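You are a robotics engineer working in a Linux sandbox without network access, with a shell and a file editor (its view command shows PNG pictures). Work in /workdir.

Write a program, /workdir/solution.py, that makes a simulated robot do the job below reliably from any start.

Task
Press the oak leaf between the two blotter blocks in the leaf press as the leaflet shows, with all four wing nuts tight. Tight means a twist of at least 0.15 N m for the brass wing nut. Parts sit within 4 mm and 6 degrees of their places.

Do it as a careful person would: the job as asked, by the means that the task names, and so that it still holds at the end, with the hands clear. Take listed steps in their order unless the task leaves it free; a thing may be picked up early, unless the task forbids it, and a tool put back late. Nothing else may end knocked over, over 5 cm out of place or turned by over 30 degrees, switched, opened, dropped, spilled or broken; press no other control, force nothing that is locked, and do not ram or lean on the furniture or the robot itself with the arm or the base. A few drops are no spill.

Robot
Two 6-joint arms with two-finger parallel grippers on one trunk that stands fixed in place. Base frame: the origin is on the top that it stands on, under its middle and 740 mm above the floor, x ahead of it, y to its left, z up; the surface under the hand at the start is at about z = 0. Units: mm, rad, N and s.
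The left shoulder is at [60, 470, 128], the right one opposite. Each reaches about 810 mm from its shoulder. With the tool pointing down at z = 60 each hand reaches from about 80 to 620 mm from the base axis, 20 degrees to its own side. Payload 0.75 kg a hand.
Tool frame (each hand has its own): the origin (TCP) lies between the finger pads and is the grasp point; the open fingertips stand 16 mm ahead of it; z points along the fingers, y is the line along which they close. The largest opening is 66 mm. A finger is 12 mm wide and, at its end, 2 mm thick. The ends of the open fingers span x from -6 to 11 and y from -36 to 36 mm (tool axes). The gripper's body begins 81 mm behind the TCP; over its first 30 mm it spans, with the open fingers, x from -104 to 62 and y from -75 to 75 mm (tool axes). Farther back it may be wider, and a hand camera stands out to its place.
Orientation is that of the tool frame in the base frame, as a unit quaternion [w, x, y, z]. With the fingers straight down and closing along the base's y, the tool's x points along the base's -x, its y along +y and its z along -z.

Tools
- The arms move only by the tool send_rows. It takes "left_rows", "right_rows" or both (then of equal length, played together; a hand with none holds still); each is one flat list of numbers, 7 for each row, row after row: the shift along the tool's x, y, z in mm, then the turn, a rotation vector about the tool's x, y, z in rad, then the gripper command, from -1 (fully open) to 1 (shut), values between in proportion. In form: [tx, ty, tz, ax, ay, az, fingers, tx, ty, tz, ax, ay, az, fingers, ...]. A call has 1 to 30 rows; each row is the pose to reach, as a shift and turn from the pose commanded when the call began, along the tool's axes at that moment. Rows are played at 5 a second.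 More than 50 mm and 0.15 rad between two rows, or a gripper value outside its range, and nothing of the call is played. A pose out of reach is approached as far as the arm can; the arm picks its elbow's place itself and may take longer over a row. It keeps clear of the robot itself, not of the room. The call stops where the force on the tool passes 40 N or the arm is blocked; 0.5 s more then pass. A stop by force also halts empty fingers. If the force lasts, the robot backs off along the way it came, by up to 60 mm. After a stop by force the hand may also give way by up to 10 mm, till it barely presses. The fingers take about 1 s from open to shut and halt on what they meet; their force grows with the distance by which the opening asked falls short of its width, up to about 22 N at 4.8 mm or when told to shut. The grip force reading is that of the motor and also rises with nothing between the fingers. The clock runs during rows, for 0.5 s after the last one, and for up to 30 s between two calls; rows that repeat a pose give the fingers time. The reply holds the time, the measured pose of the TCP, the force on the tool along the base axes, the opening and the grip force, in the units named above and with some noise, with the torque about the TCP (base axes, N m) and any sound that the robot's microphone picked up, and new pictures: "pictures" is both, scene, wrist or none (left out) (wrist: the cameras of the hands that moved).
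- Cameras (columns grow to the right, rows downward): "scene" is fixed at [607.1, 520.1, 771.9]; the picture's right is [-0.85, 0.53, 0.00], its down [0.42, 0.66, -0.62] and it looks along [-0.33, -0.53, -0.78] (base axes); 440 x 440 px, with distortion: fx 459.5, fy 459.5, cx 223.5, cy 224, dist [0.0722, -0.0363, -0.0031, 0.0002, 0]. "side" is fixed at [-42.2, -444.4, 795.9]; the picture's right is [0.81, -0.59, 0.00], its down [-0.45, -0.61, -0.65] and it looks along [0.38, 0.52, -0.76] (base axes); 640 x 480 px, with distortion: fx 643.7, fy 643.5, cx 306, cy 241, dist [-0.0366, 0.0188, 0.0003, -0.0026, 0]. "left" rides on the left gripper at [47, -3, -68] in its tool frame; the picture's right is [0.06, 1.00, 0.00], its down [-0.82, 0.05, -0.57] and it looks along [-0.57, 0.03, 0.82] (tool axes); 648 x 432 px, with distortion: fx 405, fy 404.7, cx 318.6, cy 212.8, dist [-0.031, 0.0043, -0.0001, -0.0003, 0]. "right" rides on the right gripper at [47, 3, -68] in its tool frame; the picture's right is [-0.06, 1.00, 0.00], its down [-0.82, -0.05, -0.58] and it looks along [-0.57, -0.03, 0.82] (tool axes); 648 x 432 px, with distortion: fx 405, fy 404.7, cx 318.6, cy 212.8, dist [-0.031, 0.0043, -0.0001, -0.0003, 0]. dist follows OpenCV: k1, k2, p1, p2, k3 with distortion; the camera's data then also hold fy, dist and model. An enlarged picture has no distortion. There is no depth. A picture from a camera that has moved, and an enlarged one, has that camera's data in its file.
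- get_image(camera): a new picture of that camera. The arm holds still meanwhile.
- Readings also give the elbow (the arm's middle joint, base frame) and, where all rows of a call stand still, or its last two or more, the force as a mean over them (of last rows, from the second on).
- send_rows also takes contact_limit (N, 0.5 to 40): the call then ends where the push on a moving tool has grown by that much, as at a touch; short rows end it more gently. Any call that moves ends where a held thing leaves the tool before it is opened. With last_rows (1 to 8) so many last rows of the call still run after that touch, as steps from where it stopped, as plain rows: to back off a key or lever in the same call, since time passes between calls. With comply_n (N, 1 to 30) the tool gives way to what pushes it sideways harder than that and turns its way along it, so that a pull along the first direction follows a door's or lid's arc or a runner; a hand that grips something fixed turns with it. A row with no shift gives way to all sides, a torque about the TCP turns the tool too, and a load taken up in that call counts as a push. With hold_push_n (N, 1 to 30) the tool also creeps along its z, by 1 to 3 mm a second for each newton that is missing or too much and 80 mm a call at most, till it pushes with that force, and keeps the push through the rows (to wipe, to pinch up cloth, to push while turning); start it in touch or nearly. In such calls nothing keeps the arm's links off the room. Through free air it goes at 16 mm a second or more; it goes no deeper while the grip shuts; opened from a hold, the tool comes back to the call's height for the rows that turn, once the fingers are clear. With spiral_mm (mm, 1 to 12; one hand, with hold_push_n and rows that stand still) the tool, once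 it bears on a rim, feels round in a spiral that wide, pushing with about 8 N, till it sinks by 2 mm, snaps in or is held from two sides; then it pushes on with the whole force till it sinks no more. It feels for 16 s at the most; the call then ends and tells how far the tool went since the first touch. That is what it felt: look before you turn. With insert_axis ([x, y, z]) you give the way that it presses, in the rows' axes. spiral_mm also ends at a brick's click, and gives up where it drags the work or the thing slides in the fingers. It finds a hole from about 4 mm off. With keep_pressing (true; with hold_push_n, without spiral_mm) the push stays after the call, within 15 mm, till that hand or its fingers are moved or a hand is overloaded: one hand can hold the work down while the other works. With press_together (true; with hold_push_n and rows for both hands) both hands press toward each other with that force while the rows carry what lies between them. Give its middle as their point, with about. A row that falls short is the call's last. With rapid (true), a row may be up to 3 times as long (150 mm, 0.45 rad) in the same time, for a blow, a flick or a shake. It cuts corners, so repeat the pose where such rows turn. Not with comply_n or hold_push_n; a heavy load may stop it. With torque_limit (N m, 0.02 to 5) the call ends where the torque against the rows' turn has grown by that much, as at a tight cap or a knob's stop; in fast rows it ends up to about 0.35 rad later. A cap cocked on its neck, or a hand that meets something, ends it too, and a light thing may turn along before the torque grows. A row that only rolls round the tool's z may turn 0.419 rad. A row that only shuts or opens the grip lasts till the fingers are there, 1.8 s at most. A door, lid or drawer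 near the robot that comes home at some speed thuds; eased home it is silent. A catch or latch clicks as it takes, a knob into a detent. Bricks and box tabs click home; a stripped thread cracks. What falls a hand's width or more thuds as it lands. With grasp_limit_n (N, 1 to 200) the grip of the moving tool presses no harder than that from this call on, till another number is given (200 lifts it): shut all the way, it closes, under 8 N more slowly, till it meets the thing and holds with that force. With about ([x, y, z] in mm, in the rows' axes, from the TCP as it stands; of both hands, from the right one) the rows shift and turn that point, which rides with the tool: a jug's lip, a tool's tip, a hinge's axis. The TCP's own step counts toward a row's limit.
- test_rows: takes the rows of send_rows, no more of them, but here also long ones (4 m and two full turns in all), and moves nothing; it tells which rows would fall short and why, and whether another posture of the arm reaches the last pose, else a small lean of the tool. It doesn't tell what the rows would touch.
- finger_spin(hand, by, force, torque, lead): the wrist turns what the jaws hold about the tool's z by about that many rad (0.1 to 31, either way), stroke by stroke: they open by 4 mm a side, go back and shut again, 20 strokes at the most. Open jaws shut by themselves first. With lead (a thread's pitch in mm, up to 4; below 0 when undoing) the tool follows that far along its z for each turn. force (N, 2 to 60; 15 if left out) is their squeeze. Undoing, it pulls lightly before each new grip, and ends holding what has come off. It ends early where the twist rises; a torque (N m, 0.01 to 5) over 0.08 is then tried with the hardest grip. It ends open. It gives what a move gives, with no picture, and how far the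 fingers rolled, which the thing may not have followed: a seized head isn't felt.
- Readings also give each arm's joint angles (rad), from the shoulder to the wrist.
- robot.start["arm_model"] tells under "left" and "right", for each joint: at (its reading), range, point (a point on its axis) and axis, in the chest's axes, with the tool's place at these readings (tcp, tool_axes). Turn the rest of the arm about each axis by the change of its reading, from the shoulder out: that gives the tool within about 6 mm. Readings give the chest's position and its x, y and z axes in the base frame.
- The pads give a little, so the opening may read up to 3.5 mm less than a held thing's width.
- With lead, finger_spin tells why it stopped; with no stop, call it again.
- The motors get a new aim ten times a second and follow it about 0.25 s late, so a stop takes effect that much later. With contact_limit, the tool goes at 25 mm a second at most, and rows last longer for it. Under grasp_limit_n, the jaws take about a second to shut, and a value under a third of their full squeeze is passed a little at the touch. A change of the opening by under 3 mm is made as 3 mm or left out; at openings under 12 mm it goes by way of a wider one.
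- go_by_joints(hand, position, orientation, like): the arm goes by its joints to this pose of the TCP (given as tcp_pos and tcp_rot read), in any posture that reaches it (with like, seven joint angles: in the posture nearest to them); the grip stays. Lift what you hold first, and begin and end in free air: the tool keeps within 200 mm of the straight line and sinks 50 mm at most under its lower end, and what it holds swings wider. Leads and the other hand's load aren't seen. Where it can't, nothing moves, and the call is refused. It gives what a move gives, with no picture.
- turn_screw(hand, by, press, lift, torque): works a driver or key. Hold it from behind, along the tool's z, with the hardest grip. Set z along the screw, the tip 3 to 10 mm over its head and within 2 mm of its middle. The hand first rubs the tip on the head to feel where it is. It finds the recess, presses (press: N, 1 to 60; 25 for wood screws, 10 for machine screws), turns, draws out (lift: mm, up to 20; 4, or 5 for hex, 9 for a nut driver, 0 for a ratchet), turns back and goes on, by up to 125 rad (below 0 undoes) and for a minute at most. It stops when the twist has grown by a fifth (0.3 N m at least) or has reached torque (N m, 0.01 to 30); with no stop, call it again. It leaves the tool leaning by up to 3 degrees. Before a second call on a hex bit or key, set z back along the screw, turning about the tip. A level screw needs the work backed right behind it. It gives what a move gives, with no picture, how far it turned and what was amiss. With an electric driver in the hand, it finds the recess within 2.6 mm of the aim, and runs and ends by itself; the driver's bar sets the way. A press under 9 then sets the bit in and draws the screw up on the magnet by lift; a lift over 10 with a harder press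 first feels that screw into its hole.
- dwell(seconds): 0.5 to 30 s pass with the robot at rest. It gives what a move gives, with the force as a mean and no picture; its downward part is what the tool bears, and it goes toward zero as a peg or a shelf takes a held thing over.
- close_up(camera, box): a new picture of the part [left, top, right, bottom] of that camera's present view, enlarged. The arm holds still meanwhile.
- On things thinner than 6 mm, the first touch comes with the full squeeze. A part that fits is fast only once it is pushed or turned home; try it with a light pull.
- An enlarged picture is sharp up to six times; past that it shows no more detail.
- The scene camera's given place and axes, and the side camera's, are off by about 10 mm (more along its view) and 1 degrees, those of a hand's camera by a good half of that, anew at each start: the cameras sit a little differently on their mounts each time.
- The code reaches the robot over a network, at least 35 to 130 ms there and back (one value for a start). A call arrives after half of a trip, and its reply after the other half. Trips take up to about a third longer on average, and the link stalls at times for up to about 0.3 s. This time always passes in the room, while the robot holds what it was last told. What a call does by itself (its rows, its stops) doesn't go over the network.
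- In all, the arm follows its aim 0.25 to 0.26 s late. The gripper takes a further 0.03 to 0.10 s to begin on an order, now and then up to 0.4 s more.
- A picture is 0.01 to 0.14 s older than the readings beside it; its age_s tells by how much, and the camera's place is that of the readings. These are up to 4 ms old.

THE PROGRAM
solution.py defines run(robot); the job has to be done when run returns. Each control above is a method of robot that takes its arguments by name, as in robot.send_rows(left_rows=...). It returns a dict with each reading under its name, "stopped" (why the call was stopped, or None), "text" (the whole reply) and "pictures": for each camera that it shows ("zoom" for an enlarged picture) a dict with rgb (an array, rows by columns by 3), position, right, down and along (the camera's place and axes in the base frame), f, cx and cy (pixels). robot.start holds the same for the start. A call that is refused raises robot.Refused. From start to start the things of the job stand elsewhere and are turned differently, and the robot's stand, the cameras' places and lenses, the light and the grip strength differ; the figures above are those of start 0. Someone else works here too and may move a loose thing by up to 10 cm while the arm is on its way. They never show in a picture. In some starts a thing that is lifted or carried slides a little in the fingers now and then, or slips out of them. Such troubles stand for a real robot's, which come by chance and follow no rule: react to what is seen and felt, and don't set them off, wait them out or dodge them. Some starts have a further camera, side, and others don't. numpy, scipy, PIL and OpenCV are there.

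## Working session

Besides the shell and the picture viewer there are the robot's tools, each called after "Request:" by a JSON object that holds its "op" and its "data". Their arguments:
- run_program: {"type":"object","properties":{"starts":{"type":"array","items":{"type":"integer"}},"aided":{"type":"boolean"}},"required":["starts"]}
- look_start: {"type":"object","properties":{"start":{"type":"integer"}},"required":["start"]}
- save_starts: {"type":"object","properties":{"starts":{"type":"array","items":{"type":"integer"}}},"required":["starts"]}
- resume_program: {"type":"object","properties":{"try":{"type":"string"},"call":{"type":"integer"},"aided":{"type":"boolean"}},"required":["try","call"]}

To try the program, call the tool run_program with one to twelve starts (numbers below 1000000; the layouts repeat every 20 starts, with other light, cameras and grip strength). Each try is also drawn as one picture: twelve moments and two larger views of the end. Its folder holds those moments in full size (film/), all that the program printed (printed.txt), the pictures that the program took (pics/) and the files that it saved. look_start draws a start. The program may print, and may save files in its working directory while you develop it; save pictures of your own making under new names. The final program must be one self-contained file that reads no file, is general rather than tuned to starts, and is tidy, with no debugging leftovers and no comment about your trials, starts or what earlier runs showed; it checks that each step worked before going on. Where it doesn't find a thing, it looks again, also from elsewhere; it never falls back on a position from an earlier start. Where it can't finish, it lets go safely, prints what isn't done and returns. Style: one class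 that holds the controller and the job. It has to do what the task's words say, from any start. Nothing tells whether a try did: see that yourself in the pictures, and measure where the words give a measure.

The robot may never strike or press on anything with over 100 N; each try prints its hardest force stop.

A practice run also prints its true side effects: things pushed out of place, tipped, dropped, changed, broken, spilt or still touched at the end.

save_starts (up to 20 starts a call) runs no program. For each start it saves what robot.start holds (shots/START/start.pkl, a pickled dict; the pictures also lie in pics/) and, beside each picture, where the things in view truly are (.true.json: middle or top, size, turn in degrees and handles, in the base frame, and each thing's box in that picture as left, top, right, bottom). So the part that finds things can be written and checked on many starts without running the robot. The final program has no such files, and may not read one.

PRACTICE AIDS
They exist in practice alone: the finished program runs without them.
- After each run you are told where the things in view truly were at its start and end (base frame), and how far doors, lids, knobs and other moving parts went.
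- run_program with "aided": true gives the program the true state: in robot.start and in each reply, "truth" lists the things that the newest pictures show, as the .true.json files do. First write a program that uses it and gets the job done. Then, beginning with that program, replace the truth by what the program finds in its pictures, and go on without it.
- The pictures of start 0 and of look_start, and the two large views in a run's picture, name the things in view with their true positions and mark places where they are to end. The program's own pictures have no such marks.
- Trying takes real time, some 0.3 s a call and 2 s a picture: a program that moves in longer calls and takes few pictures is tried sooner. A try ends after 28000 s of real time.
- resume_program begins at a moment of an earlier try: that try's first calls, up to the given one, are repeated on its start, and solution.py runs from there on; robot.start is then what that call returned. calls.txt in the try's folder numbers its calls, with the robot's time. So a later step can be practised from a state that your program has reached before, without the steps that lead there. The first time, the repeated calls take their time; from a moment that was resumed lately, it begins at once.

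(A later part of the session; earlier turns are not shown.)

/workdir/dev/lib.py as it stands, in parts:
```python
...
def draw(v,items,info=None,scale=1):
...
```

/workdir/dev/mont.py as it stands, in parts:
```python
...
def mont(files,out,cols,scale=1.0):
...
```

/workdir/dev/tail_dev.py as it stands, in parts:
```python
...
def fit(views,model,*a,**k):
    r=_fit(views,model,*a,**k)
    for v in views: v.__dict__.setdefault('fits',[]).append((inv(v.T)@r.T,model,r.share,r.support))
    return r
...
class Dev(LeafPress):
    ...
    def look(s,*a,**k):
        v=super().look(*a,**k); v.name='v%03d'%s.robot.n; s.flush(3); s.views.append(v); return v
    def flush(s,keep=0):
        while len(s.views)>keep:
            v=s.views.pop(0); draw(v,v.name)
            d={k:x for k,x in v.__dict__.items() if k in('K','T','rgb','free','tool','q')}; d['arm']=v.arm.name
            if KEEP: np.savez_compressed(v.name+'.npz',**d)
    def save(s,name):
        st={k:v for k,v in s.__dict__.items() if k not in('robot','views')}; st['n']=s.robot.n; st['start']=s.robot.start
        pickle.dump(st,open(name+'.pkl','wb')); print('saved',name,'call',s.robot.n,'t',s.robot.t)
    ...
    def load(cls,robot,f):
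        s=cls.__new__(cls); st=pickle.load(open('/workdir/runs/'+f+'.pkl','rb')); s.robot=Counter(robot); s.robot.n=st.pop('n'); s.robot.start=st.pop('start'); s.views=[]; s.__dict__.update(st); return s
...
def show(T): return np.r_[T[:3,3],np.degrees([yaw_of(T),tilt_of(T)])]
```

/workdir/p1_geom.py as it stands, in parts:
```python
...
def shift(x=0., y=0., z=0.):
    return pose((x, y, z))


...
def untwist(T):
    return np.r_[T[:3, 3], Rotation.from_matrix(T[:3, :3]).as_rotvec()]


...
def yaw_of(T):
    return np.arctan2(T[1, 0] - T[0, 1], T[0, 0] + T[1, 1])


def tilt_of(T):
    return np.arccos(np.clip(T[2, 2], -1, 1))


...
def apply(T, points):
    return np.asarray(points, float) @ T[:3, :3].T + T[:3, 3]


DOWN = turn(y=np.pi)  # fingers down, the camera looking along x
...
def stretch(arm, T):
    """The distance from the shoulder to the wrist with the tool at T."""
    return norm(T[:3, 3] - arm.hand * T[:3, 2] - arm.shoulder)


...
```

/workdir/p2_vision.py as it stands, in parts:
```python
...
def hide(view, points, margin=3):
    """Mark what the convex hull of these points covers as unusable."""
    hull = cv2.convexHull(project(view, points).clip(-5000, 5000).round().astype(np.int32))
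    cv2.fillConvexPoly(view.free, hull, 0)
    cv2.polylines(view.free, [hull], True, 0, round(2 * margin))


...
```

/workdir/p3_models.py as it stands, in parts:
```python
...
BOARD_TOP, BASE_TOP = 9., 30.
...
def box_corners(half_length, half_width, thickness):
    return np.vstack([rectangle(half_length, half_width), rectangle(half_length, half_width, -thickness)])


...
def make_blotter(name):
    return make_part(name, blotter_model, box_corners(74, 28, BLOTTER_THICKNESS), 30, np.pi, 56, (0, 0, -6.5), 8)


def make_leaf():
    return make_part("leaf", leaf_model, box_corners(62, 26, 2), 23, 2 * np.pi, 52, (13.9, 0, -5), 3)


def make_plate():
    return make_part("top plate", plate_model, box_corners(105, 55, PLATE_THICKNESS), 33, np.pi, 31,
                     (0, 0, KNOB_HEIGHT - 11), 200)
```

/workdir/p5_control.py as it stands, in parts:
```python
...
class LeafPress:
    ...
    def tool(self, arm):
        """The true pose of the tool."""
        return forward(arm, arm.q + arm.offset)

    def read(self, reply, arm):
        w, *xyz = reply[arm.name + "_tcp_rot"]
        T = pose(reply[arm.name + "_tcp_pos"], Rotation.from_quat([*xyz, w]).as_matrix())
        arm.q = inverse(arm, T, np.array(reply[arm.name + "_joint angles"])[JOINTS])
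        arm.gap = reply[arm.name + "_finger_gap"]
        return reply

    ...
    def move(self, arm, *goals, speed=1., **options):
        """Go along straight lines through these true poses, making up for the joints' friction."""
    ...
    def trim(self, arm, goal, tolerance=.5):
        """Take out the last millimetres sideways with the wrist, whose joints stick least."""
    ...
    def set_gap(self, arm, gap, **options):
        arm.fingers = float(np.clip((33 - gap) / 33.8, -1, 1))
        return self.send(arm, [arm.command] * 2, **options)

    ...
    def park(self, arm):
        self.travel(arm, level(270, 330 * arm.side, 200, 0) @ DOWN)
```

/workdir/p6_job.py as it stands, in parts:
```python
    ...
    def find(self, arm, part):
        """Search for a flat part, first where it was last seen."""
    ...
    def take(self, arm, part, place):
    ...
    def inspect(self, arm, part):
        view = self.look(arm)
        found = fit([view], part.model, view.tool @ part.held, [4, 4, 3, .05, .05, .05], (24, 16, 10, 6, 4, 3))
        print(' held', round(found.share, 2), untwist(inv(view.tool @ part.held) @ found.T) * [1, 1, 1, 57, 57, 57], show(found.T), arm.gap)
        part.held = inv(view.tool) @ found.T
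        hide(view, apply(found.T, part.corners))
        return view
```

```bash
cd /workdir; cat p6_job.py dev/tail_dev.py dev/tail_a.py dev/build.py dev/lib.py dev/mont.py
```

```text
    # ------------------------------------------------------------------------- flat parts

    def find(self, arm, part):
        """Search for a flat part, first where it was last seen."""
        places = [] if part.T is None else [part.T[:2, 3]]
        places += [(x, y * arm.side) for x, y in ((320, 250), (240, 250), (420, 270), (320, 140), (320, 370))]
        for place in places:
            view = self.overlook(arm, (*place, part.rest), 300)
            found = [fit([view], part.model, guess, [8, 8, 8, .04, .04, .08])
                     for guess in candidates(view, part.model, part.rest - 2, 4, part.period)]
            whole = sum(len(group[0]) for group in part.model(np.array([0, 0, 1e4])))
            found = [f for f in found if f.share > .6 and f.support > .5 * whole
                     and (part in self.stack or norm(f.T[:2, 3] - self.base[:2, 3]) > 40)]
            if found:
                part.T = min(found, key=lambda f: stretch(arm, f.T @ DOWN)).T
                return
        raise Trouble(f"the {part.name} was not found")

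    def plan_carry(self, arm, part, place):
        """The best grip, in the part's frame, and the best way round for the part at its place."""
        plans = []
        for yaw in np.arange(0, 2 * np.pi, np.pi / 12 if part.model is plate_model else np.pi):
            for lean in np.radians([0, 10, -10, 20, -20, 30, -30, 38]):
                grip = (level(*part.grip, yaw) @ DOWN @ turn(y=lean)
                        @ shift(-4.6 * (1 - np.sign(lean)) if lean else -3.5, 0, -16))
                if part.model is plate_model:
                    grip = level(0, 0, KNOB_HEIGHT, yaw) @ DOWN @ turn(y=lean) @ shift(-2, 0, -5)
                for goal in (place, place @ FLIP):
                    poses = [shift(z=z) @ T @ grip for T in (part.T, goal) for z in (0, 45)]
                    cost = sum(strain(arm, T)[1] for T in poses) + 8 * abs(lean) + abs(np.sin(yaw))
                    if cost < np.inf and all(self.clear(T, 0) for T in poses):
                        plans.append((cost, grip, goal))
        if not plans:
            raise Trouble(f"the {part.name} or its place is out of reach")
        return min(plans, key=lambda plan: plan[0])[1:]

    def take(self, arm, part, place):
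        grip, goal = self.plan_carry(arm, part, place)
        self.travel(arm, shift(z=45) @ part.T @ grip)
        found = fit([self.look(arm)], part.model, part.T, [5, 5, 2, .015, .015, .05], (24, 16, 10, 6, 4, 3))
        print(part.name, 'refit', found.share, untwist(inv(part.T) @ found.T))
        if found.share < .6:
            raise Trouble(f"the {part.name} has moved")
        part.T = level(*found.T[:3, 3], yaw_of(found.T))
        self.move(arm, shift(z=14) @ part.T @ grip)
        self.move(arm, part.T @ grip, speed=.3)
        print(' at', untwist(inv(part.T @ grip) @ self.tool(arm)))
        self.trim(arm, part.T @ grip, 1)
        reply = self.set_gap(arm, -1, grasp_limit_n=part.squeeze)
        print(' gap', arm.gap, reply[arm.name + '_finger_force'])
        part.held = inv(self.tool(arm)) @ part.T
        return goal

    def inspect(self, arm, part):
        view = self.look(arm)
        found = fit([view], part.model, view.tool @ part.held, [4, 4, 3, .05, .05, .05], (24, 16, 10, 6, 4, 3))
        print(' held', round(found.share, 2), untwist(inv(view.tool @ part.held) @ found.T) * [1, 1, 1, 57, 57, 57], show(found.T), arm.gap)
        part.held = inv(view.tool) @ found.T
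        hide(view, apply(found.T, part.corners))
        return view
import pickle,os,time,json
np.set_printoptions(precision=2,suppress=True,linewidth=180)
_fit=fit; FITS=[]
def fit(views,model,*a,**k):
    r=_fit(views,model,*a,**k)
    for v in views: v.__dict__.setdefault('fits',[]).append((inv(v.T)@r.T,model,r.share,r.support))
    return r
def draw(v,name):
    im=(v.rgb[:,:,::-1]*(.6+.4*v.free[...,None])).astype(np.uint8).copy(); best={}
    for f in getattr(v,'fits',[]):
        c=(v.T@f[0])[:2,3]; k=[k for k in best if k[0]==f[1].__name__ and norm(np.array(k[1])-c)<25]
        k=k[0] if k else (f[1].__name__,tuple(c))
        if k not in best or f[3]>best[k][3]*.9: best[k]=f
    for i,((C,model,share,sup),col) in enumerate(zip(best.values(),[(255,0,0),(0,0,255),(0,160,0),(255,0,255)]*19)):
        T=v.T@C
        for E,*_ in model(apply(inv(T),v.T[:3,3])):
            for u in project(v,apply(T,E[:,:3])).clip(-999,9999): cv2.circle(im,tuple(np.round(u*16).astype(int)),12,col,-1,cv2.LINE_AA,4)
        cv2.putText(im,'%s %.2f %d'%(model.__name__[:-6],share,sup),(5,40+18*i),0,.5,col,1,cv2.LINE_AA)
    cv2.putText(im,name,(5,20),0,.6,(0,255,255),2)
    cv2.imwrite(name+'.jpg',im)
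class Counter:
    def __init__(s,r): s.r=r; s.start=r.start; s.Refused=r.Refused; s.n=0; s.t=0; s.log=open('texts.txt','w')
    def __getattr__(s,k):
        def f(**kw):
            s.n+=1; r=getattr(s.r,k)(**kw); s.t=r.get('time',s.t); s.last=r
            print('##',s.n,k,{a:b for a,b in kw.items() if 'rows' not in a},[len(b)//7 for a,b in kw.items() if '_rows' in a and a!='last_rows'],'\n'+'\n'.join(l for l in r['text'].splitlines() if not l.startswith(('chest','left_elbow','right_elbow'))),file=s.log,flush=True)
            return r
        return f
class Dev(LeafPress):
    def __init__(s,robot):
        s.views=[]; super().__init__(Counter(robot))
    def look(s,*a,**k):
        v=super().look(*a,**k); v.name='v%03d'%s.robot.n; s.flush(3); s.views.append(v); return v
    def flush(s,keep=0):
        while len(s.views)>keep:
            v=s.views.pop(0); draw(v,v.name)
            d={k:x for k,x in v.__dict__.items() if k in('K','T','rgb','free','tool','q')}; d['arm']=v.arm.name
            if KEEP: np.savez_compressed(v.name+'.npz',**d)
    def save(s,name):
        st={k:v for k,v in s.__dict__.items() if k not in('robot','views')}; st['n']=s.robot.n; st['start']=s.robot.start
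        pickle.dump(st,open(name+'.pkl','wb')); print('saved',name,'call',s.robot.n,'t',s.robot.t)
    @classmethod
    def load(cls,robot,f):
        s=cls.__new__(cls); st=pickle.load(open('/workdir/runs/'+f+'.pkl','rb')); s.robot=Counter(robot); s.robot.n=st.pop('n'); s.robot.start=st.pop('start'); s.views=[]; s.__dict__.update(st); return s
KEEP=True
def show(T): return np.r_[T[:3,3],np.degrees([yaw_of(T),tilt_of(T)])]
def run(robot):
    J=Dev.load(robot,'013_start7/cal'); J.stack=[]
    try:
        arm=J.left; z=BASE_TOP
        for part in (make_blotter('blotter 1'),make_leaf(),make_blotter('blotter 2')):
            z+=part.thickness
            J.find(arm,part); print(part.name,show(part.T))
            goal=J.take(arm,part,J.base@shift(z=z-BASE_TOP))
            up=85+part.thickness
            J.move(arm,shift(z=up-part.T[2,3])@J.tool(arm),shift(z=up-z)@goal@inv(part.held))
            v=J.inspect(arm,part)
            J.move(arm,shift(z=8)@goal@inv(part.held),speed=.7)
            v=J.inspect(arm,part)
            J.move(arm,shift(z=1)@goal@inv(part.held),speed=.3); J.trim(arm,shift(z=1)@goal@inv(part.held),.8)
            print(' put',untwist(inv(goal)@J.tool(arm)@part.held))
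            J.set_gap(arm,66)
            J.move(arm,shift(z=60)@J.tool(arm))
            f=fit([J.look(arm)],part.model,goal,[4,4,2,.02,.02,.05]); print(' check',f.share,untwist(inv(goal)@f.T))
            part.T=f.T
        J.park(arm); J.save('sheets')
        arm=J.right; part=J.plate=make_plate(); J.find(arm,part); print(show(part.T))
        goal=J.goal=J.take(arm,part,J.base@shift(z=34))
        J.move(arm,shift(z=25)@J.tool(arm),speed=.5); print(' lag',(arm.command-arm.q)*1e3,droop(arm,arm.q)[0]*1e3); J.inspect(arm,part)
        J.move(arm,shift(z=45)@J.tool(arm),shift(z=45)@goal@inv(part.held),speed=.6); print(' lag',(arm.command-arm.q)*1e3,droop(arm,arm.q)[0]*1e3); J.inspect(arm,part)
        J.save('plate')
    finally: J.flush()
import sys,glob
s=''.join(open(f).read() for f in sorted(glob.glob('/workdir/p[0-9]_*.py')))
for t in sys.argv[1:]: s+='\n\n'+open(t).read()
open('/workdir/solution.py','w').write(s); compile(s,'solution.py','exec'); print(len(s.splitlines()),'lines')
import sys,pickle,json,glob,os; sys.path.insert(0,'/workdir/dev')
from mont import mont
for f in sorted(glob.glob('/workdir/p[0-9]_*.py')): exec(compile(open(f).read(),f,'exec'))
np.set_printoptions(precision=2,suppress=True,linewidth=180)
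def quat(q): return Rotation.from_quat([q[1],q[2],q[3],q[0]]).as_matrix()
def draw(v,items,info=None,scale=1):
    im=cv2.resize(v.rgb[:,:,::-1].copy(),None,fx=scale,fy=scale,interpolation=cv2.INTER_CUBIC)
    for (T,model),col in zip(items,[(255,0,0),(0,0,255),(0,160,0),(255,0,255)]*9):
      for E,*_ in model(apply(inv(T),v.T[:3,3])):
        if len(E):
            for u in project(v,apply(T,E[:,:3])).clip(-999,9999): cv2.circle(im,tuple(np.round(((u+.5)*scale-.5)*16).astype(int)),12,col,-1,cv2.LINE_AA,4)
    if info: cv2.putText(im,info,(5,20),0,.6,(0,0,255),2)
    return im
import sys,cv2,numpy as np
def mont(files,out,cols,scale=1.0):
    ims=[cv2.imread(f) if isinstance(f,str) else f for f in files]
    ims=[i for i in ims if i is not None]
    ims=[cv2.resize(i,None,fx=scale,fy=scale,interpolation=cv2.INTER_AREA if scale<1 else cv2.INTER_CUBIC) for i in ims]
    h=max(i.shape[0] for i in ims);w=max(i.shape[1] for i in ims)
    rows=(len(ims)+cols-1)//cols
    M=np.zeros((rows*h,cols*w,3),np.uint8)
    for k,i in enumerate(ims):
        M[k//cols*h:k//cols*h+i.shape[0],k%cols*w:k%cols*w+i.shape[1]]=i
    cv2.imwrite(out,M)
if __name__=='__main__':
    mont(sys.argv[4:],sys.argv[1],int(sys.argv[2]),float(sys.argv[3]))
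```

```bash
cd /workdir; ls runs/014_start7 runs/014_start7/pics | head -80; cat runs/014_start7/printed.txt; cat shots/7/pics/000_scene.true.json | head -c 3000
```

```text
runs/014_start7:
calls.txt
film
film.png
pics
plate.pkl
printed.txt
sheets.pkl
solution.py
texts.txt
v033.jpg
v033.npz
v035.jpg
v035.npz
v040.jpg
v040.npz
v042.jpg
v042.npz
v046.jpg
v046.npz
v048.jpg
v048.npz
v050.jpg
v050.npz
v055.jpg
v055.npz
v057.jpg
v057.npz
v063.jpg
v063.npz
v065.jpg
v065.npz
v067.jpg
v067.npz
v073.jpg
v073.npz
v075.jpg
v075.npz
v079.jpg
v079.npz
v083.jpg
v083.npz
v085.jpg
v085.npz
v090.jpg
v090.npz
v093.jpg
v093.npz

runs/014_start7/pics:
046_left.json
046_left.png
049_left.json
049_left.png
055_left.json
055_left.png
057_left.json
057_left.png
062_left.json
062_left.png
064_left.json
064_left.png
067_left.json
067_left.png
073_left.json
073_left.png
075_left.json
075_left.png
082_left.json
082_left.png
084_left.json
084_left.png
087_left.json
087_left.png
094_left.json
094_left.png
096_left.json
096_left.png
100_left.json
100_left.png
blotter 1 [218.95 252.    26.04  88.47   3.94]
blotter 1 refit 0.8208955223880597 [-0.   -0.99  3.91 -0.   -0.   -0.01]
 at [-0.22  0.64 -1.12  0.   -0.    0.  ]
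 gap 55.4 8.9
 held 0.76 [-0.   -1.17  0.01 -0.09 -1.48 -0.46] [266.6  -50.67  90.62  -6.55   1.65] 55.4
 held 0.8 [-0.    0.02  0.16 -0.01 -0.   -0.03] [265.29 -49.11  44.24  -6.28   0.38] 55.4
 put [-0.41 -0.16  3.37  0.    0.    0.  ]
 check 0.8208955223880597 [-0.   -1.75  0.49 -0.    0.   -0.  ]
leaf [309.   227.2   23.71 -91.72   1.43]
leaf refit 0.7558674417913727 [-0.96  0.43 -0.54  0.    0.   -0.  ]
 at [-0.64  0.05 -0.23 -0.   -0.    0.  ]
 gap 51.7 3.6
 held 0.54 [-4.34 -0.88 -0.61  0.55 -1.39 -0.75] [269.85 -49.    84.55 173.19   1.25] 51.7
 held 0.73 [ 0.    0.04 -0.1  -0.09 -0.13  0.12] [265.43 -49.4   47.2  173.66   0.39] 51.7
 put [ 1.15  0.44  5.89  0.   -0.01  0.  ]
 check 0.9487179487179487 [ 2.18  1.77 -0.17  0.01  0.01 -0.  ]
blotter 2 [399.   246.    28.74  88.02   7.71]
blotter 2 refit 0.8208955223880597 [ 0.   -0.24  0.57  0.    0.    0.  ]
 at [ 0.49  1.    0.1  -0.    0.    0.  ]
 gap 55.6 5.4
 held 0.72 [-0.   -0.2  -0.11 -0.01 -2.93  0.2 ] [265.45 -49.1   91.12  -5.99   3.02] 55.6
 held 0.79 [-0.   -0.    0.12 -0.    0.06 -0.02] [265.44 -49.14  55.56  -6.14   0.37] 55.6
 put [-0.52  0.38  0.57  0.    0.    0.  ]
 check 0.8208955223880597 [ 0.   -1.35  0.68 -0.    0.   -0.  ]
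saved sheets call 81 t 183.4
[ 225.46 -246.82   32.82   88.3     0.29]
top plate refit 0.8326235353956282 [-1.1   0.6   1.52 -0.   -0.   -0.  ]
 at [ 0.35  0.27 -0.32  0.    0.    0.  ]
 gap 30.8 32.9
 lag [  1.96 -24.19 -13.24   1.48   2.24  -1.14] [  0.   -10.56  -8.5    0.     0.     0.  ]
 held 0.76 [ 0.98  0.41 -1.54  0.06 -0.65  0.13] [ 225.22 -247.01   56.63   88.31    0.4 ] 30.8
 lag [  2.03 -11.34 -14.95   2.1    0.73   6.23] [  0.   -17.91  -8.5    0.     0.     0.  ]
 held 0.91 [-0.01 -0.07  0.01  0.04 -0.05 -0.  ] [265.5  -48.18 104.92  -6.     0.48] 30.8
Traceback (most recent call last):
  File "solution.py", line 823, in run
    J.save('plate')
    ~~~~~~^^^^^^^^^
  File "solution.py", line 791, in save
    pickle.dump(st,open(name+'.pkl','wb')); print('saved',name,'call',s.robot.n,'t',s.robot.t)
    ~~~~~~~~~~~^^^^^^^^^^^^^^^^^^^^^^^^^^^
_pickle.PicklingError: Can't pickle <function plate_model at 0x7f6fc080ef20>: import of module '<run_path>' failed
{"time_s": 0.0, "things": [{"name": "leaf press base", "centre": [262.0, -49.0, 40.0], "size": [210.0, 110.0, 62.0], "yaw": 174.0, "tilt": 0, "foot_top_z": [9.0, 72.0], "box": [148, 227, 273, 331]}, {"name": "blotter block", "centre": [216.0, 228.0, 26.0], "size": [148.0, 56.0, 9.0], "yaw": -92.0, "tilt": 0, "foot_top_z": [21.0, 30.0], "box": [59, 212, 127, 255]}, {"name": "blotter block", "centre": [396.0, 223.0, 26.0], "size": [148.0, 56.0, 9.0], "yaw": -92.0, "tilt": 0, "foot_top_z": [21.0, 30.0], "box": [126, 179, 190, 214]}, {"name": "orange oak leaf", "centre": [306.0, 231.0, 22.0], "size": [135.0, 52.0, 2.0], "yaw": -92.0, "tilt": 0, "foot_top_z": [21.0, 23.0], "box": [105, 202, 148, 226]}, {"name": "press top plate", "centre": [221.0, -247.0, 43.0], "size": [210.0, 110.0, 47.0], "yaw": -92.0, "tilt":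 0, "foot_top_z": [19.0, 66.0], "box": [220, 292, 372, 407]}, {"name": "brass wing nut", "centre": [313.0, -204.0, 16.0], "size": [36.0, 14.0, 21.0], "yaw": -17.0, "tilt": 106, "foot_top_z": [4.0, 28.0], "box": [292, 296, 311, 312]}, {"name": "brass wing nut", "centre": [398.0, -212.0, 20.0], "size": [36.0, 14.0, 21.0], "yaw": -92.0, "tilt": 0, "foot_top_z": [9.0, 30.0], "box": [320, 270, 338, 285]}, {"name": "brass wing nut", "centre": [325.0, -290.0, 20.0], "size": [36.0, 14.0, 21.0], "yaw": -92.0, "tilt": 0, "foot_top_z": [9.0, 30.0], "box": [339, 311, 360, 328]}, {"name": "brass wing nut", "centre": [392.0, -304.0, 16.0], "size": [36.0, 14.0, 21.0], "yaw": 84.0, "tilt": 90, "foot_top_z": [8.0, 24.0], "box": [365, 295, 385, 311]}, {"name": "press parts board", "centre": [304.0, -10.0, 11.0], "size": [720.0, 280.0, 21.0], "yaw": -92.0, "tilt": 0, "foot_top_z": [0.0, 21.0], "box": [38, 174, 422, 427]}, {"name": "leaf press leaflet", "centre": [571.0, -54.0, 133.0], "size": [420.0, 193.0, 265.0], "yaw": -90.0, "tilt": 0, "foot_top_z": [0.0, 265.0], "box": [202, 67, 408, 275]}]}
```

View /workdir/start0/pics/000_side.png

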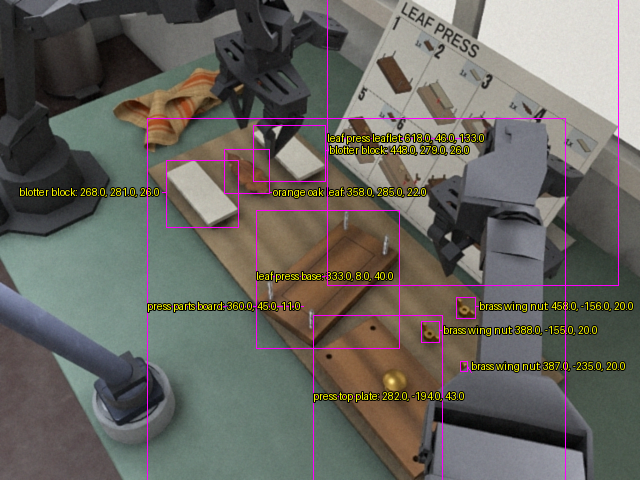

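```bash
cd /workdir/runs/014_start7; python3 ../../dev/mont.py /tmp/m.jpg 3 0.8 v033.jpg v035.jpg v040.jpg v042.jpg v046.jpg v065.jpg v067.jpg v073.jpg v079.jpg
```

```text
(no output)
```

View /tmp/m.jpg

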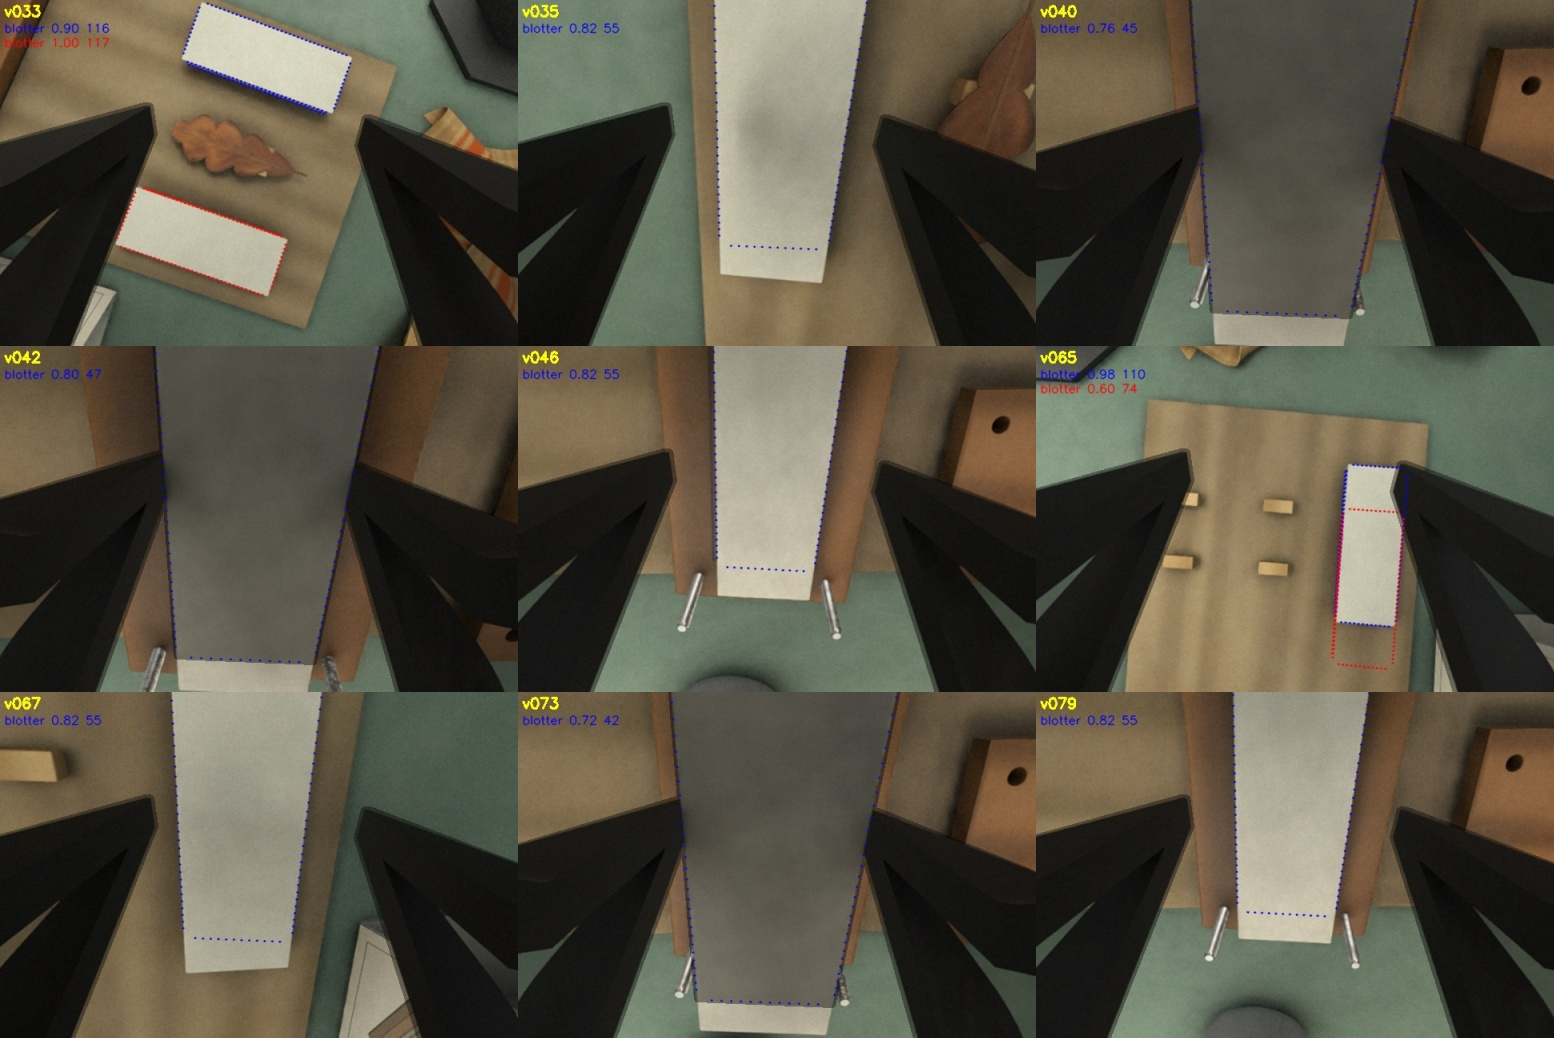

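```bash
cd /workdir/runs/014_start7; python3 ../../dev/mont.py /tmp/m.jpg 3 0.9 v048.jpg v050.jpg v055.jpg v057.jpg v063.jpg v083.jpg v085.jpg v090.jpg v093.jpg
```

```text
(no output)
```

View /tmp/m.jpg

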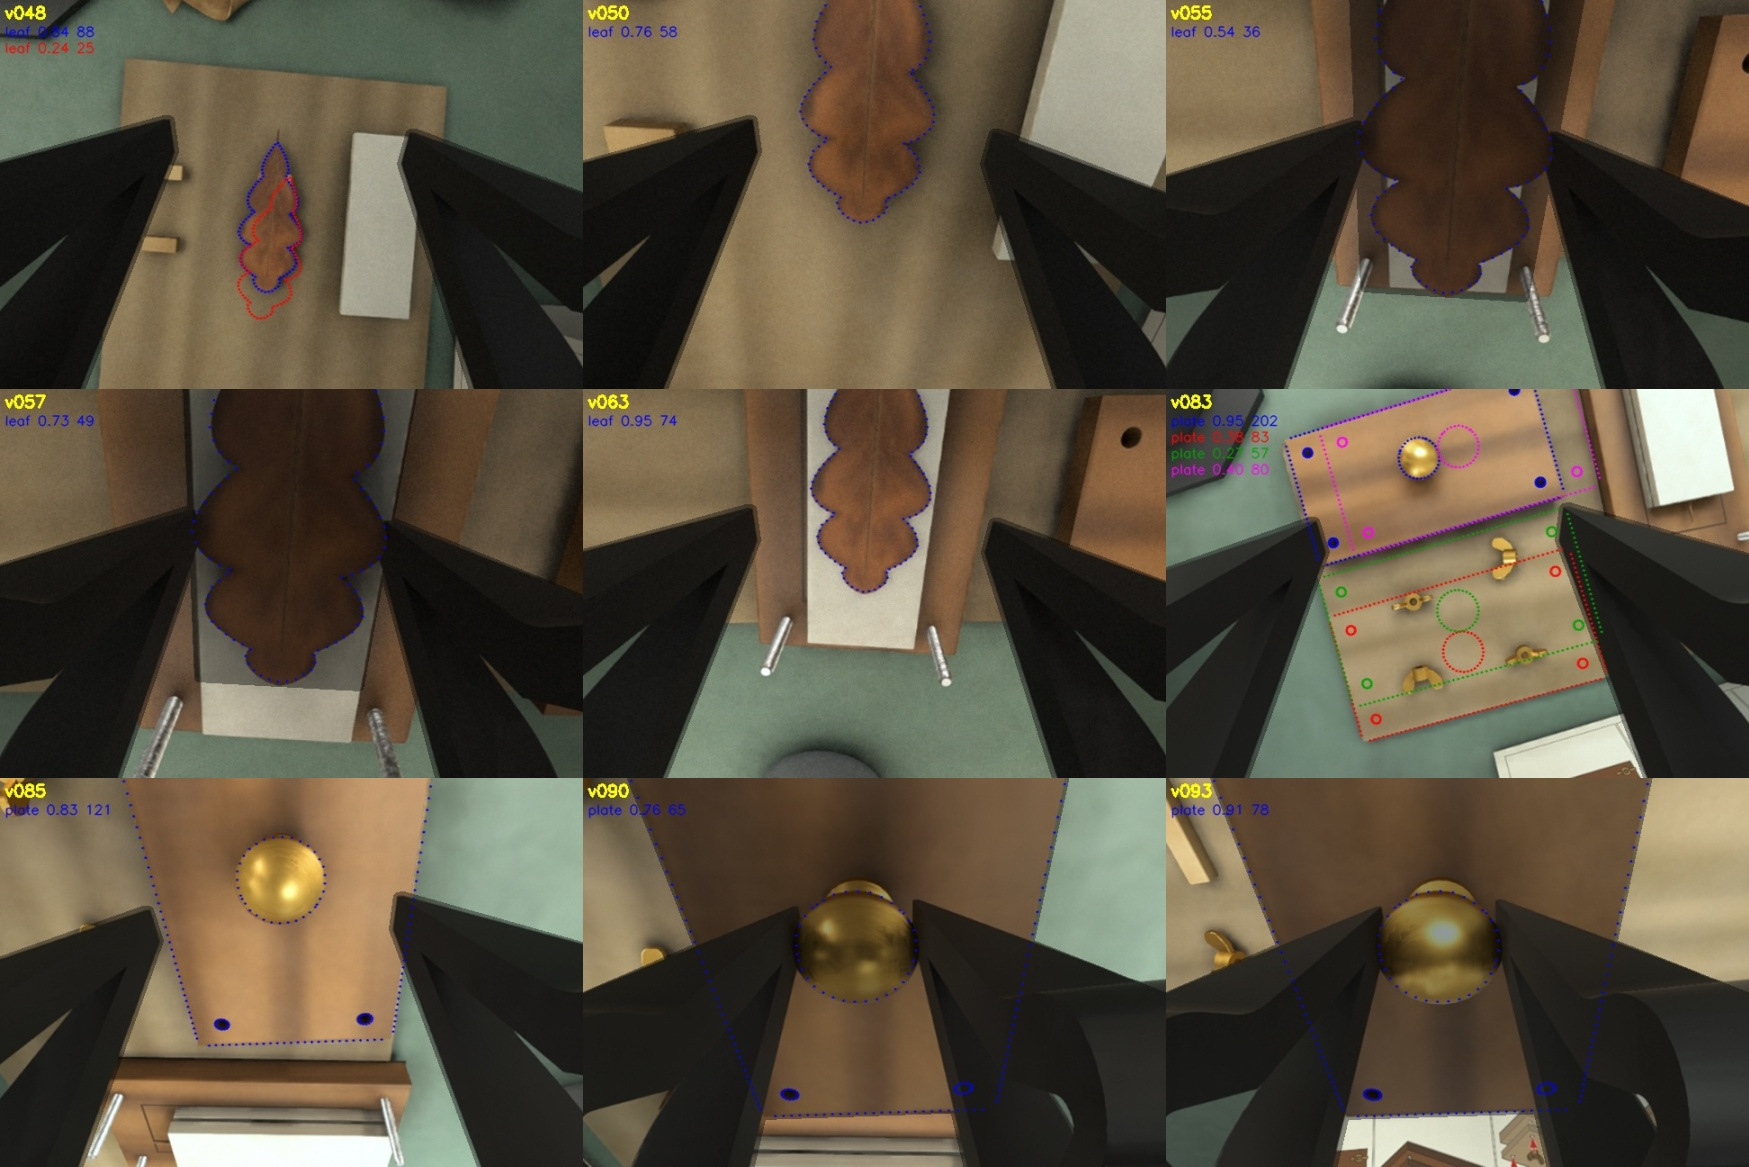

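```bash
cd /workdir; python3 - <<'E'
import re
s=open('dev/tail_dev.py').read()
s=s.replace("pickle.dump(st,open(name+'.pkl','wb'));","p=Pick(open(name+'.pkl','wb')); p.dump(st); del p;")
s=s.replace("st=pickle.load(open('/workdir/runs/'+f+'.pkl','rb'))","st=Unpick(open('/workdir/runs/'+f+'.pkl','rb')).load()")
s=s.replace("class Dev(","""class Pick(pickle.Pickler):
    def persistent_id(s,o): return o.__name__ if type(o)==type(draw) and o.__name__ in globals() else None
class Unpick(pickle.Unpickler):
    def persistent_load(s,n): return globals()[n]
class Dev(""")
s=s.replace("im=(v.rgb[:,:,::-1]*(.6+.4*v.free[...,None]))","im=(v.rgb[:,:,::-1]*(.85+.15*v.free[...,None]))")
open('dev/tail_dev.py','w').write(s)
s=open('p6_job.py').read()
s=s.replace("""            found = [f for f in found if f.share > .6 and f.support > .5 * whole
                     and""","""            found = [f for f in found if f.share > .75 and f.support > .5 * whole
                     and""")
s=s.replace("part.T = min(found, key=lambda f: stretch(arm, f.T @ DOWN)).T","part.T = max(found, key=lambda f: f.support).T")
open('p6_job.py','w').write(s)
E
cat > dev/tail_a.py <<'E'
def run(robot):
    J=Dev.load(robot,'013_start7/cal'); J.stack=[]
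    try:
        arm=J.left; z=BASE_TOP
        for part in (make_blotter('blotter 1'),make_leaf(),make_blotter('blotter 2')):
            z+=part.thickness
            J.find(arm,part); print(part.name,show(part.T))
            goal=J.take(arm,part,J.base@shift(z=z-BASE_TOP))
            up=85+part.thickness
            J.move(arm,shift(z=up-part.T[2,3])@J.tool(arm),shift(z=up-z)@goal@inv(part.held))
            J.move(arm,shift(z=12)@goal@inv(part.held),speed=.7)
            v=J.inspect(arm,part)
            dz=3.5 if part.name=='leaf' else .5
            J.move(arm,shift(z=dz)@goal@inv(part.held),speed=.3); J.trim(arm,shift(z=dz)@goal@inv(part.held),.6)
            print(' put',untwist(inv(goal)@J.tool(arm)@part.held))
            J.set_gap(arm,arm.gap+8)
            J.move(arm,shift(z=60)@J.tool(arm)); J.set_gap(arm,66)
            f=fit([J.look(arm)],part.model,goal,[4,4,2,.02,.02,.05]); print(' check',f.share,untwist(inv(goal)@f.T))
            part.T=f.T
        J.park(arm); J.save('sheets')
        arm=J.right; part=J.plate=make_plate(); J.find(arm,part); print(show(part.T))
        goal=J.goal=J.take(arm,part,J.base@shift(z=34))
        J.move(arm,shift(z=70)@J.tool(arm),shift(z=40)@goal@inv(part.held),speed=.6)
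        J.move(arm,shift(z=26)@goal@inv(part.held),speed=.3); J.inspect(arm,part)
        J.trim(arm,shift(z=26)@goal@inv(part.held),.4); print(' over',untwist(inv(goal)@J.tool(arm)@part.held)*[1,1,1,57,57,57])
        J.save('plate')
        for dz in (20,14,8):
            r=J.move(arm,shift(z=dz)@goal@inv(part.held),speed=.15); print(' down',dz,untwist(inv(goal)@J.tool(arm)@part.held)*[1,1,1,57,57,57],r['right_force'],r['right_wrist_torque']); J.inspect(arm,part)
    finally: J.flush()
E
python3 dev/build.py dev/tail_dev.py dev/tail_a.py
```

```text
831 lines
```

Request:
{"op": "resume_program", "data": {"try": "013_start7", "call": 31}}

```text
start 7: the program ran to its end; ended at 230 s after 75 calls; force stops 0; side effects: press top is still touched; picture: runs/015_start7/film.png
truly, at the start (base frame, mm): leaf press base middle [262.0, -49.0, 40.0], turned 174.0 degrees; blotter block middle [216.0, 228.0, 26.0], turned -92.0 degrees; blotter block middle [396.0, 223.0, 26.0], turned -92.0 degrees; orange oak leaf middle [306.0, 231.0, 22.0], turned -92.0 degrees; press top plate middle [221.0, -247.0, 43.0], turned -92.0 degrees; brass wing nut middle [313.0, -204.0, 16.0], turned -17.0 degrees; brass wing nut middle [398.0, -212.0, 20.0], turned -92.0 degrees; brass wing nut middle [325.0, -290.0, 20.0], turned -92.0 degrees; brass wing nut middle [392.0, -304.0, 16.0], turned 84.0 degrees; press parts board middle [304.0, -10.0, 11.0], turned -92.0 degrees; leaf press leaflet middle [571.0, -54.0, 133.0], turned -90.0 degrees
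truly, at the end (base frame, mm): leaf press base middle [262.0, -49.0, 40.0], turned 174.0 degrees; blotter block middle [260.0, -51.0, 44.0], turned 174.0 degrees; blotter block middle [260.0, -52.0, 34.0], turned 175.0 degrees; orange oak leaf middle [265.0, -52.0, 39.0], turned 175.0 degrees; press top plate middle [262.0, -50.0, 76.0], turned 174.0 degrees; brass wing nut middle [313.0, -204.0, 16.0], turned -17.0 degrees; brass wing nut middle [398.0, -212.0, 20.0], turned -92.0 degrees; brass wing nut middle [325.0, -290.0, 20.0], turned -92.0 degrees; brass wing nut middle [392.0, -304.0, 16.0], turned 84.0 degrees; press parts board middle [304.0, -10.0, 11.0], turned -92.0 degrees; striped runner middle [341.0, 479.0, 15.0], its own corners [[341.0, 455.0, 1.0], [194.0, 528.0, 25.0], [211.0, 397.0, 1.0], [498.0, 447.0, 1.0]], 25% lying open; leaf press leaflet middle [571.0, -54.0, 133.0], turned -90.0 degrees
blotter 1 [398.49 224.45  29.79  88.29   7.35]
blotter 1 refit 0.8805970149253731 [ 0.55  0.19 -0.64  0.    0.   -0.  ]
 at [-0.71 -0.01 -0.08  0.   -0.   -0.  ]
 gap 55.4 8.7
 held 1.0 [1.58 0.13 1.01 0.39 0.51 0.18] [266.61 -48.38  48.58  -6.11   0.99] 55.4
 put [-0.52 -0.12  0.38 -0.    0.01 -0.  ]
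 check 1.0 [-0.61 -1.64  0.99 -0.    0.   -0.01]
leaf [308.9  227.14  23.88 -91.72   0.82]
leaf refit 0.7996031783712215 [-1.12  0.43 -0.12  0.    0.   -0.  ]
 at [-0.72  1.37 -0.55 -0.   -0.   -0.  ]
 gap 51.7 3.6
 held 0.74 [-5.67  0.1  -1.48  0.76 -2.61 -0.78] [270.8  -49.21  48.67 173.01   2.63] 51.7
 put [-0.13  0.04  3.22 -0.   -0.   -0.  ]
 check 0.95688687815116 [ 1.45  3.06 -0.47  0.    0.01  0.01]
blotter 2 [219.42 230.04  31.68  87.91   5.8 ]
blotter 2 refit 0.8805970149253731 [ 0.01 -0.81 -1.38 -0.    0.01  0.  ]
 at [-1.3   0.32 -1.04  0.   -0.    0.  ]
 gap 55.6 6.7
 held 0.98 [ 1.3  -0.17 -0.17  0.04  0.47  0.39] [266.56 -49.59  59.23  -5.83   0.42] 55.6
 put [-0.07 -0.48  0.51 -0.01  0.01  0.  ]
 check 1.0 [-0.41 -1.95  0.89 -0.    0.    0.  ]
saved sheets call 84 t 191.5
[ 224.83 -246.81   32.9    88.32    0.4 ]
top plate refit 0.817891498661283 [-1.43  0.28  1.37  0.   -0.   -0.  ]
 at [-0.38  0.15 -0.31  0.   -0.    0.  ]
 gap 30.2 32.4
 held 0.9 [ 1.32 -0.13 -1.52  0.14 -0.46  0.03] [266.99 -49.19  85.18  -6.11   0.36] 30.2
 over [-0.15 -0.66 20.76 -0.27 -0.12  0.13]
saved plate call 100 t 225.3
 down 20 [-0.85 -1.09 16.99 -0.16 -0.01  0.21] [3.4, 7.3, 0.1] [-0.34, 0.04, 0.03]
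 held 0.87 [ 0.02  0.04  0.05  0.02 -0.07  0.07] [265.24 -49.18  80.73  -5.9    0.12] 30.1
 down 14 [-0.48  0.03 12.45 -0.26  0.03  0.02] [-1.5, -3.1, 1.0] [-0.34, 0.11, 0.0]
 held 0.87 [ 0.02 -0.06  0.05  0.16 -0.09  0.04] [266.02 -48.28  75.85  -6.13   0.11] 30.1
 down 8 [-0.54 -0.84  4.59 -0.45  0.04 -0.21] [0.0, 0.9, 1.4] [-0.36, 0.06, 0.04]
 held 0.5 [ 1.86 -0.09 -0.52 -0.36 -3.8   2.38] [267.04 -49.25  67.2   -3.93   3.71] 30.1
```

```bash
cd /workdir/runs/015_start7; ls *.jpg | tr '\n' ' '; cat > /workdir/dev/an9.py <<'E'
exec(open('/workdir/dev/lib.py').read())
def load(f):
    d=np.load(f); rgb=d['rgb']
    log=np.log(cv2.GaussianBlur(rgb.astype(np.float32),(0,0),.7)+10)
    return SimpleNamespace(K=d['K'],T=d['T'],rgb=rgb,free=d['free'].copy(),tool=d['tool'],q=d['q'],tones=np.dstack([log.mean(2),log[...,0]-log[...,1],log[...,1]-log[...,2]]))
class Unpick(pickle.Unpickler):
    def persistent_load(s,n): return globals()[n]
def state(f): return Unpick(open('/workdir/runs/'+f+'.pkl','rb')).load()
def show(T): return np.r_[T[:3,3],np.degrees([yaw_of(T),tilt_of(T)])]
E
cat /workdir/dev/an9.py | tail -n +2 >> /workdir/dev/lib.py
cat > /tmp/a.py <<'E'
exec(open('/workdir/dev/lib.py').read())
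st=state('015_start7/sheets'); B=st['base']; print(show(B))
ims=[]
for f in sorted(glob.glob('/workdir/runs/015_start7/v*.npz')):
    v=load(f)
    if norm(v.tool[:2,3]-B[:2,3])>30 or int(f[-7:-4])>84: continue
    hide(v,apply(B@shift(z=20),box_corners(76,30,20)))
    r=fit([v],base_model,B,[4,4,.3,.002,.002,.02],(10,6,4,3,3))
    print(f[-8:],r.share,r.support,untwist(inv(B)@r.T),v.q)
    ims.append(draw(v,[(B,base_model)],f[-8:]))
mont(ims,'/tmp/m.jpg',3,.9)
E
python3 /tmp/a.py
```

```text
v033.jpg v035.jpg v041.jpg v048.jpg v050.jpg v052.jpg v059.jpg v064.jpg v066.jpg v068.jpg v075.jpg v082.jpg v086.jpg v088.jpg v095.jpg v102.jpg v104.jpg v106.jpg Traceback (most recent call last):
  File "/tmp/a.py", line 1, in <module>
    exec(open('/workdir/dev/lib.py').read())
    ~~~~^^^^^^^^^^^^^^^^^^^^^^^^^^^^^^^^^^^^
  File "<string>", line 3, in <module>
  File "/workdir/p6_job.py", line 4
    def find(self, arm, part):
IndentationError: unexpected indent
```

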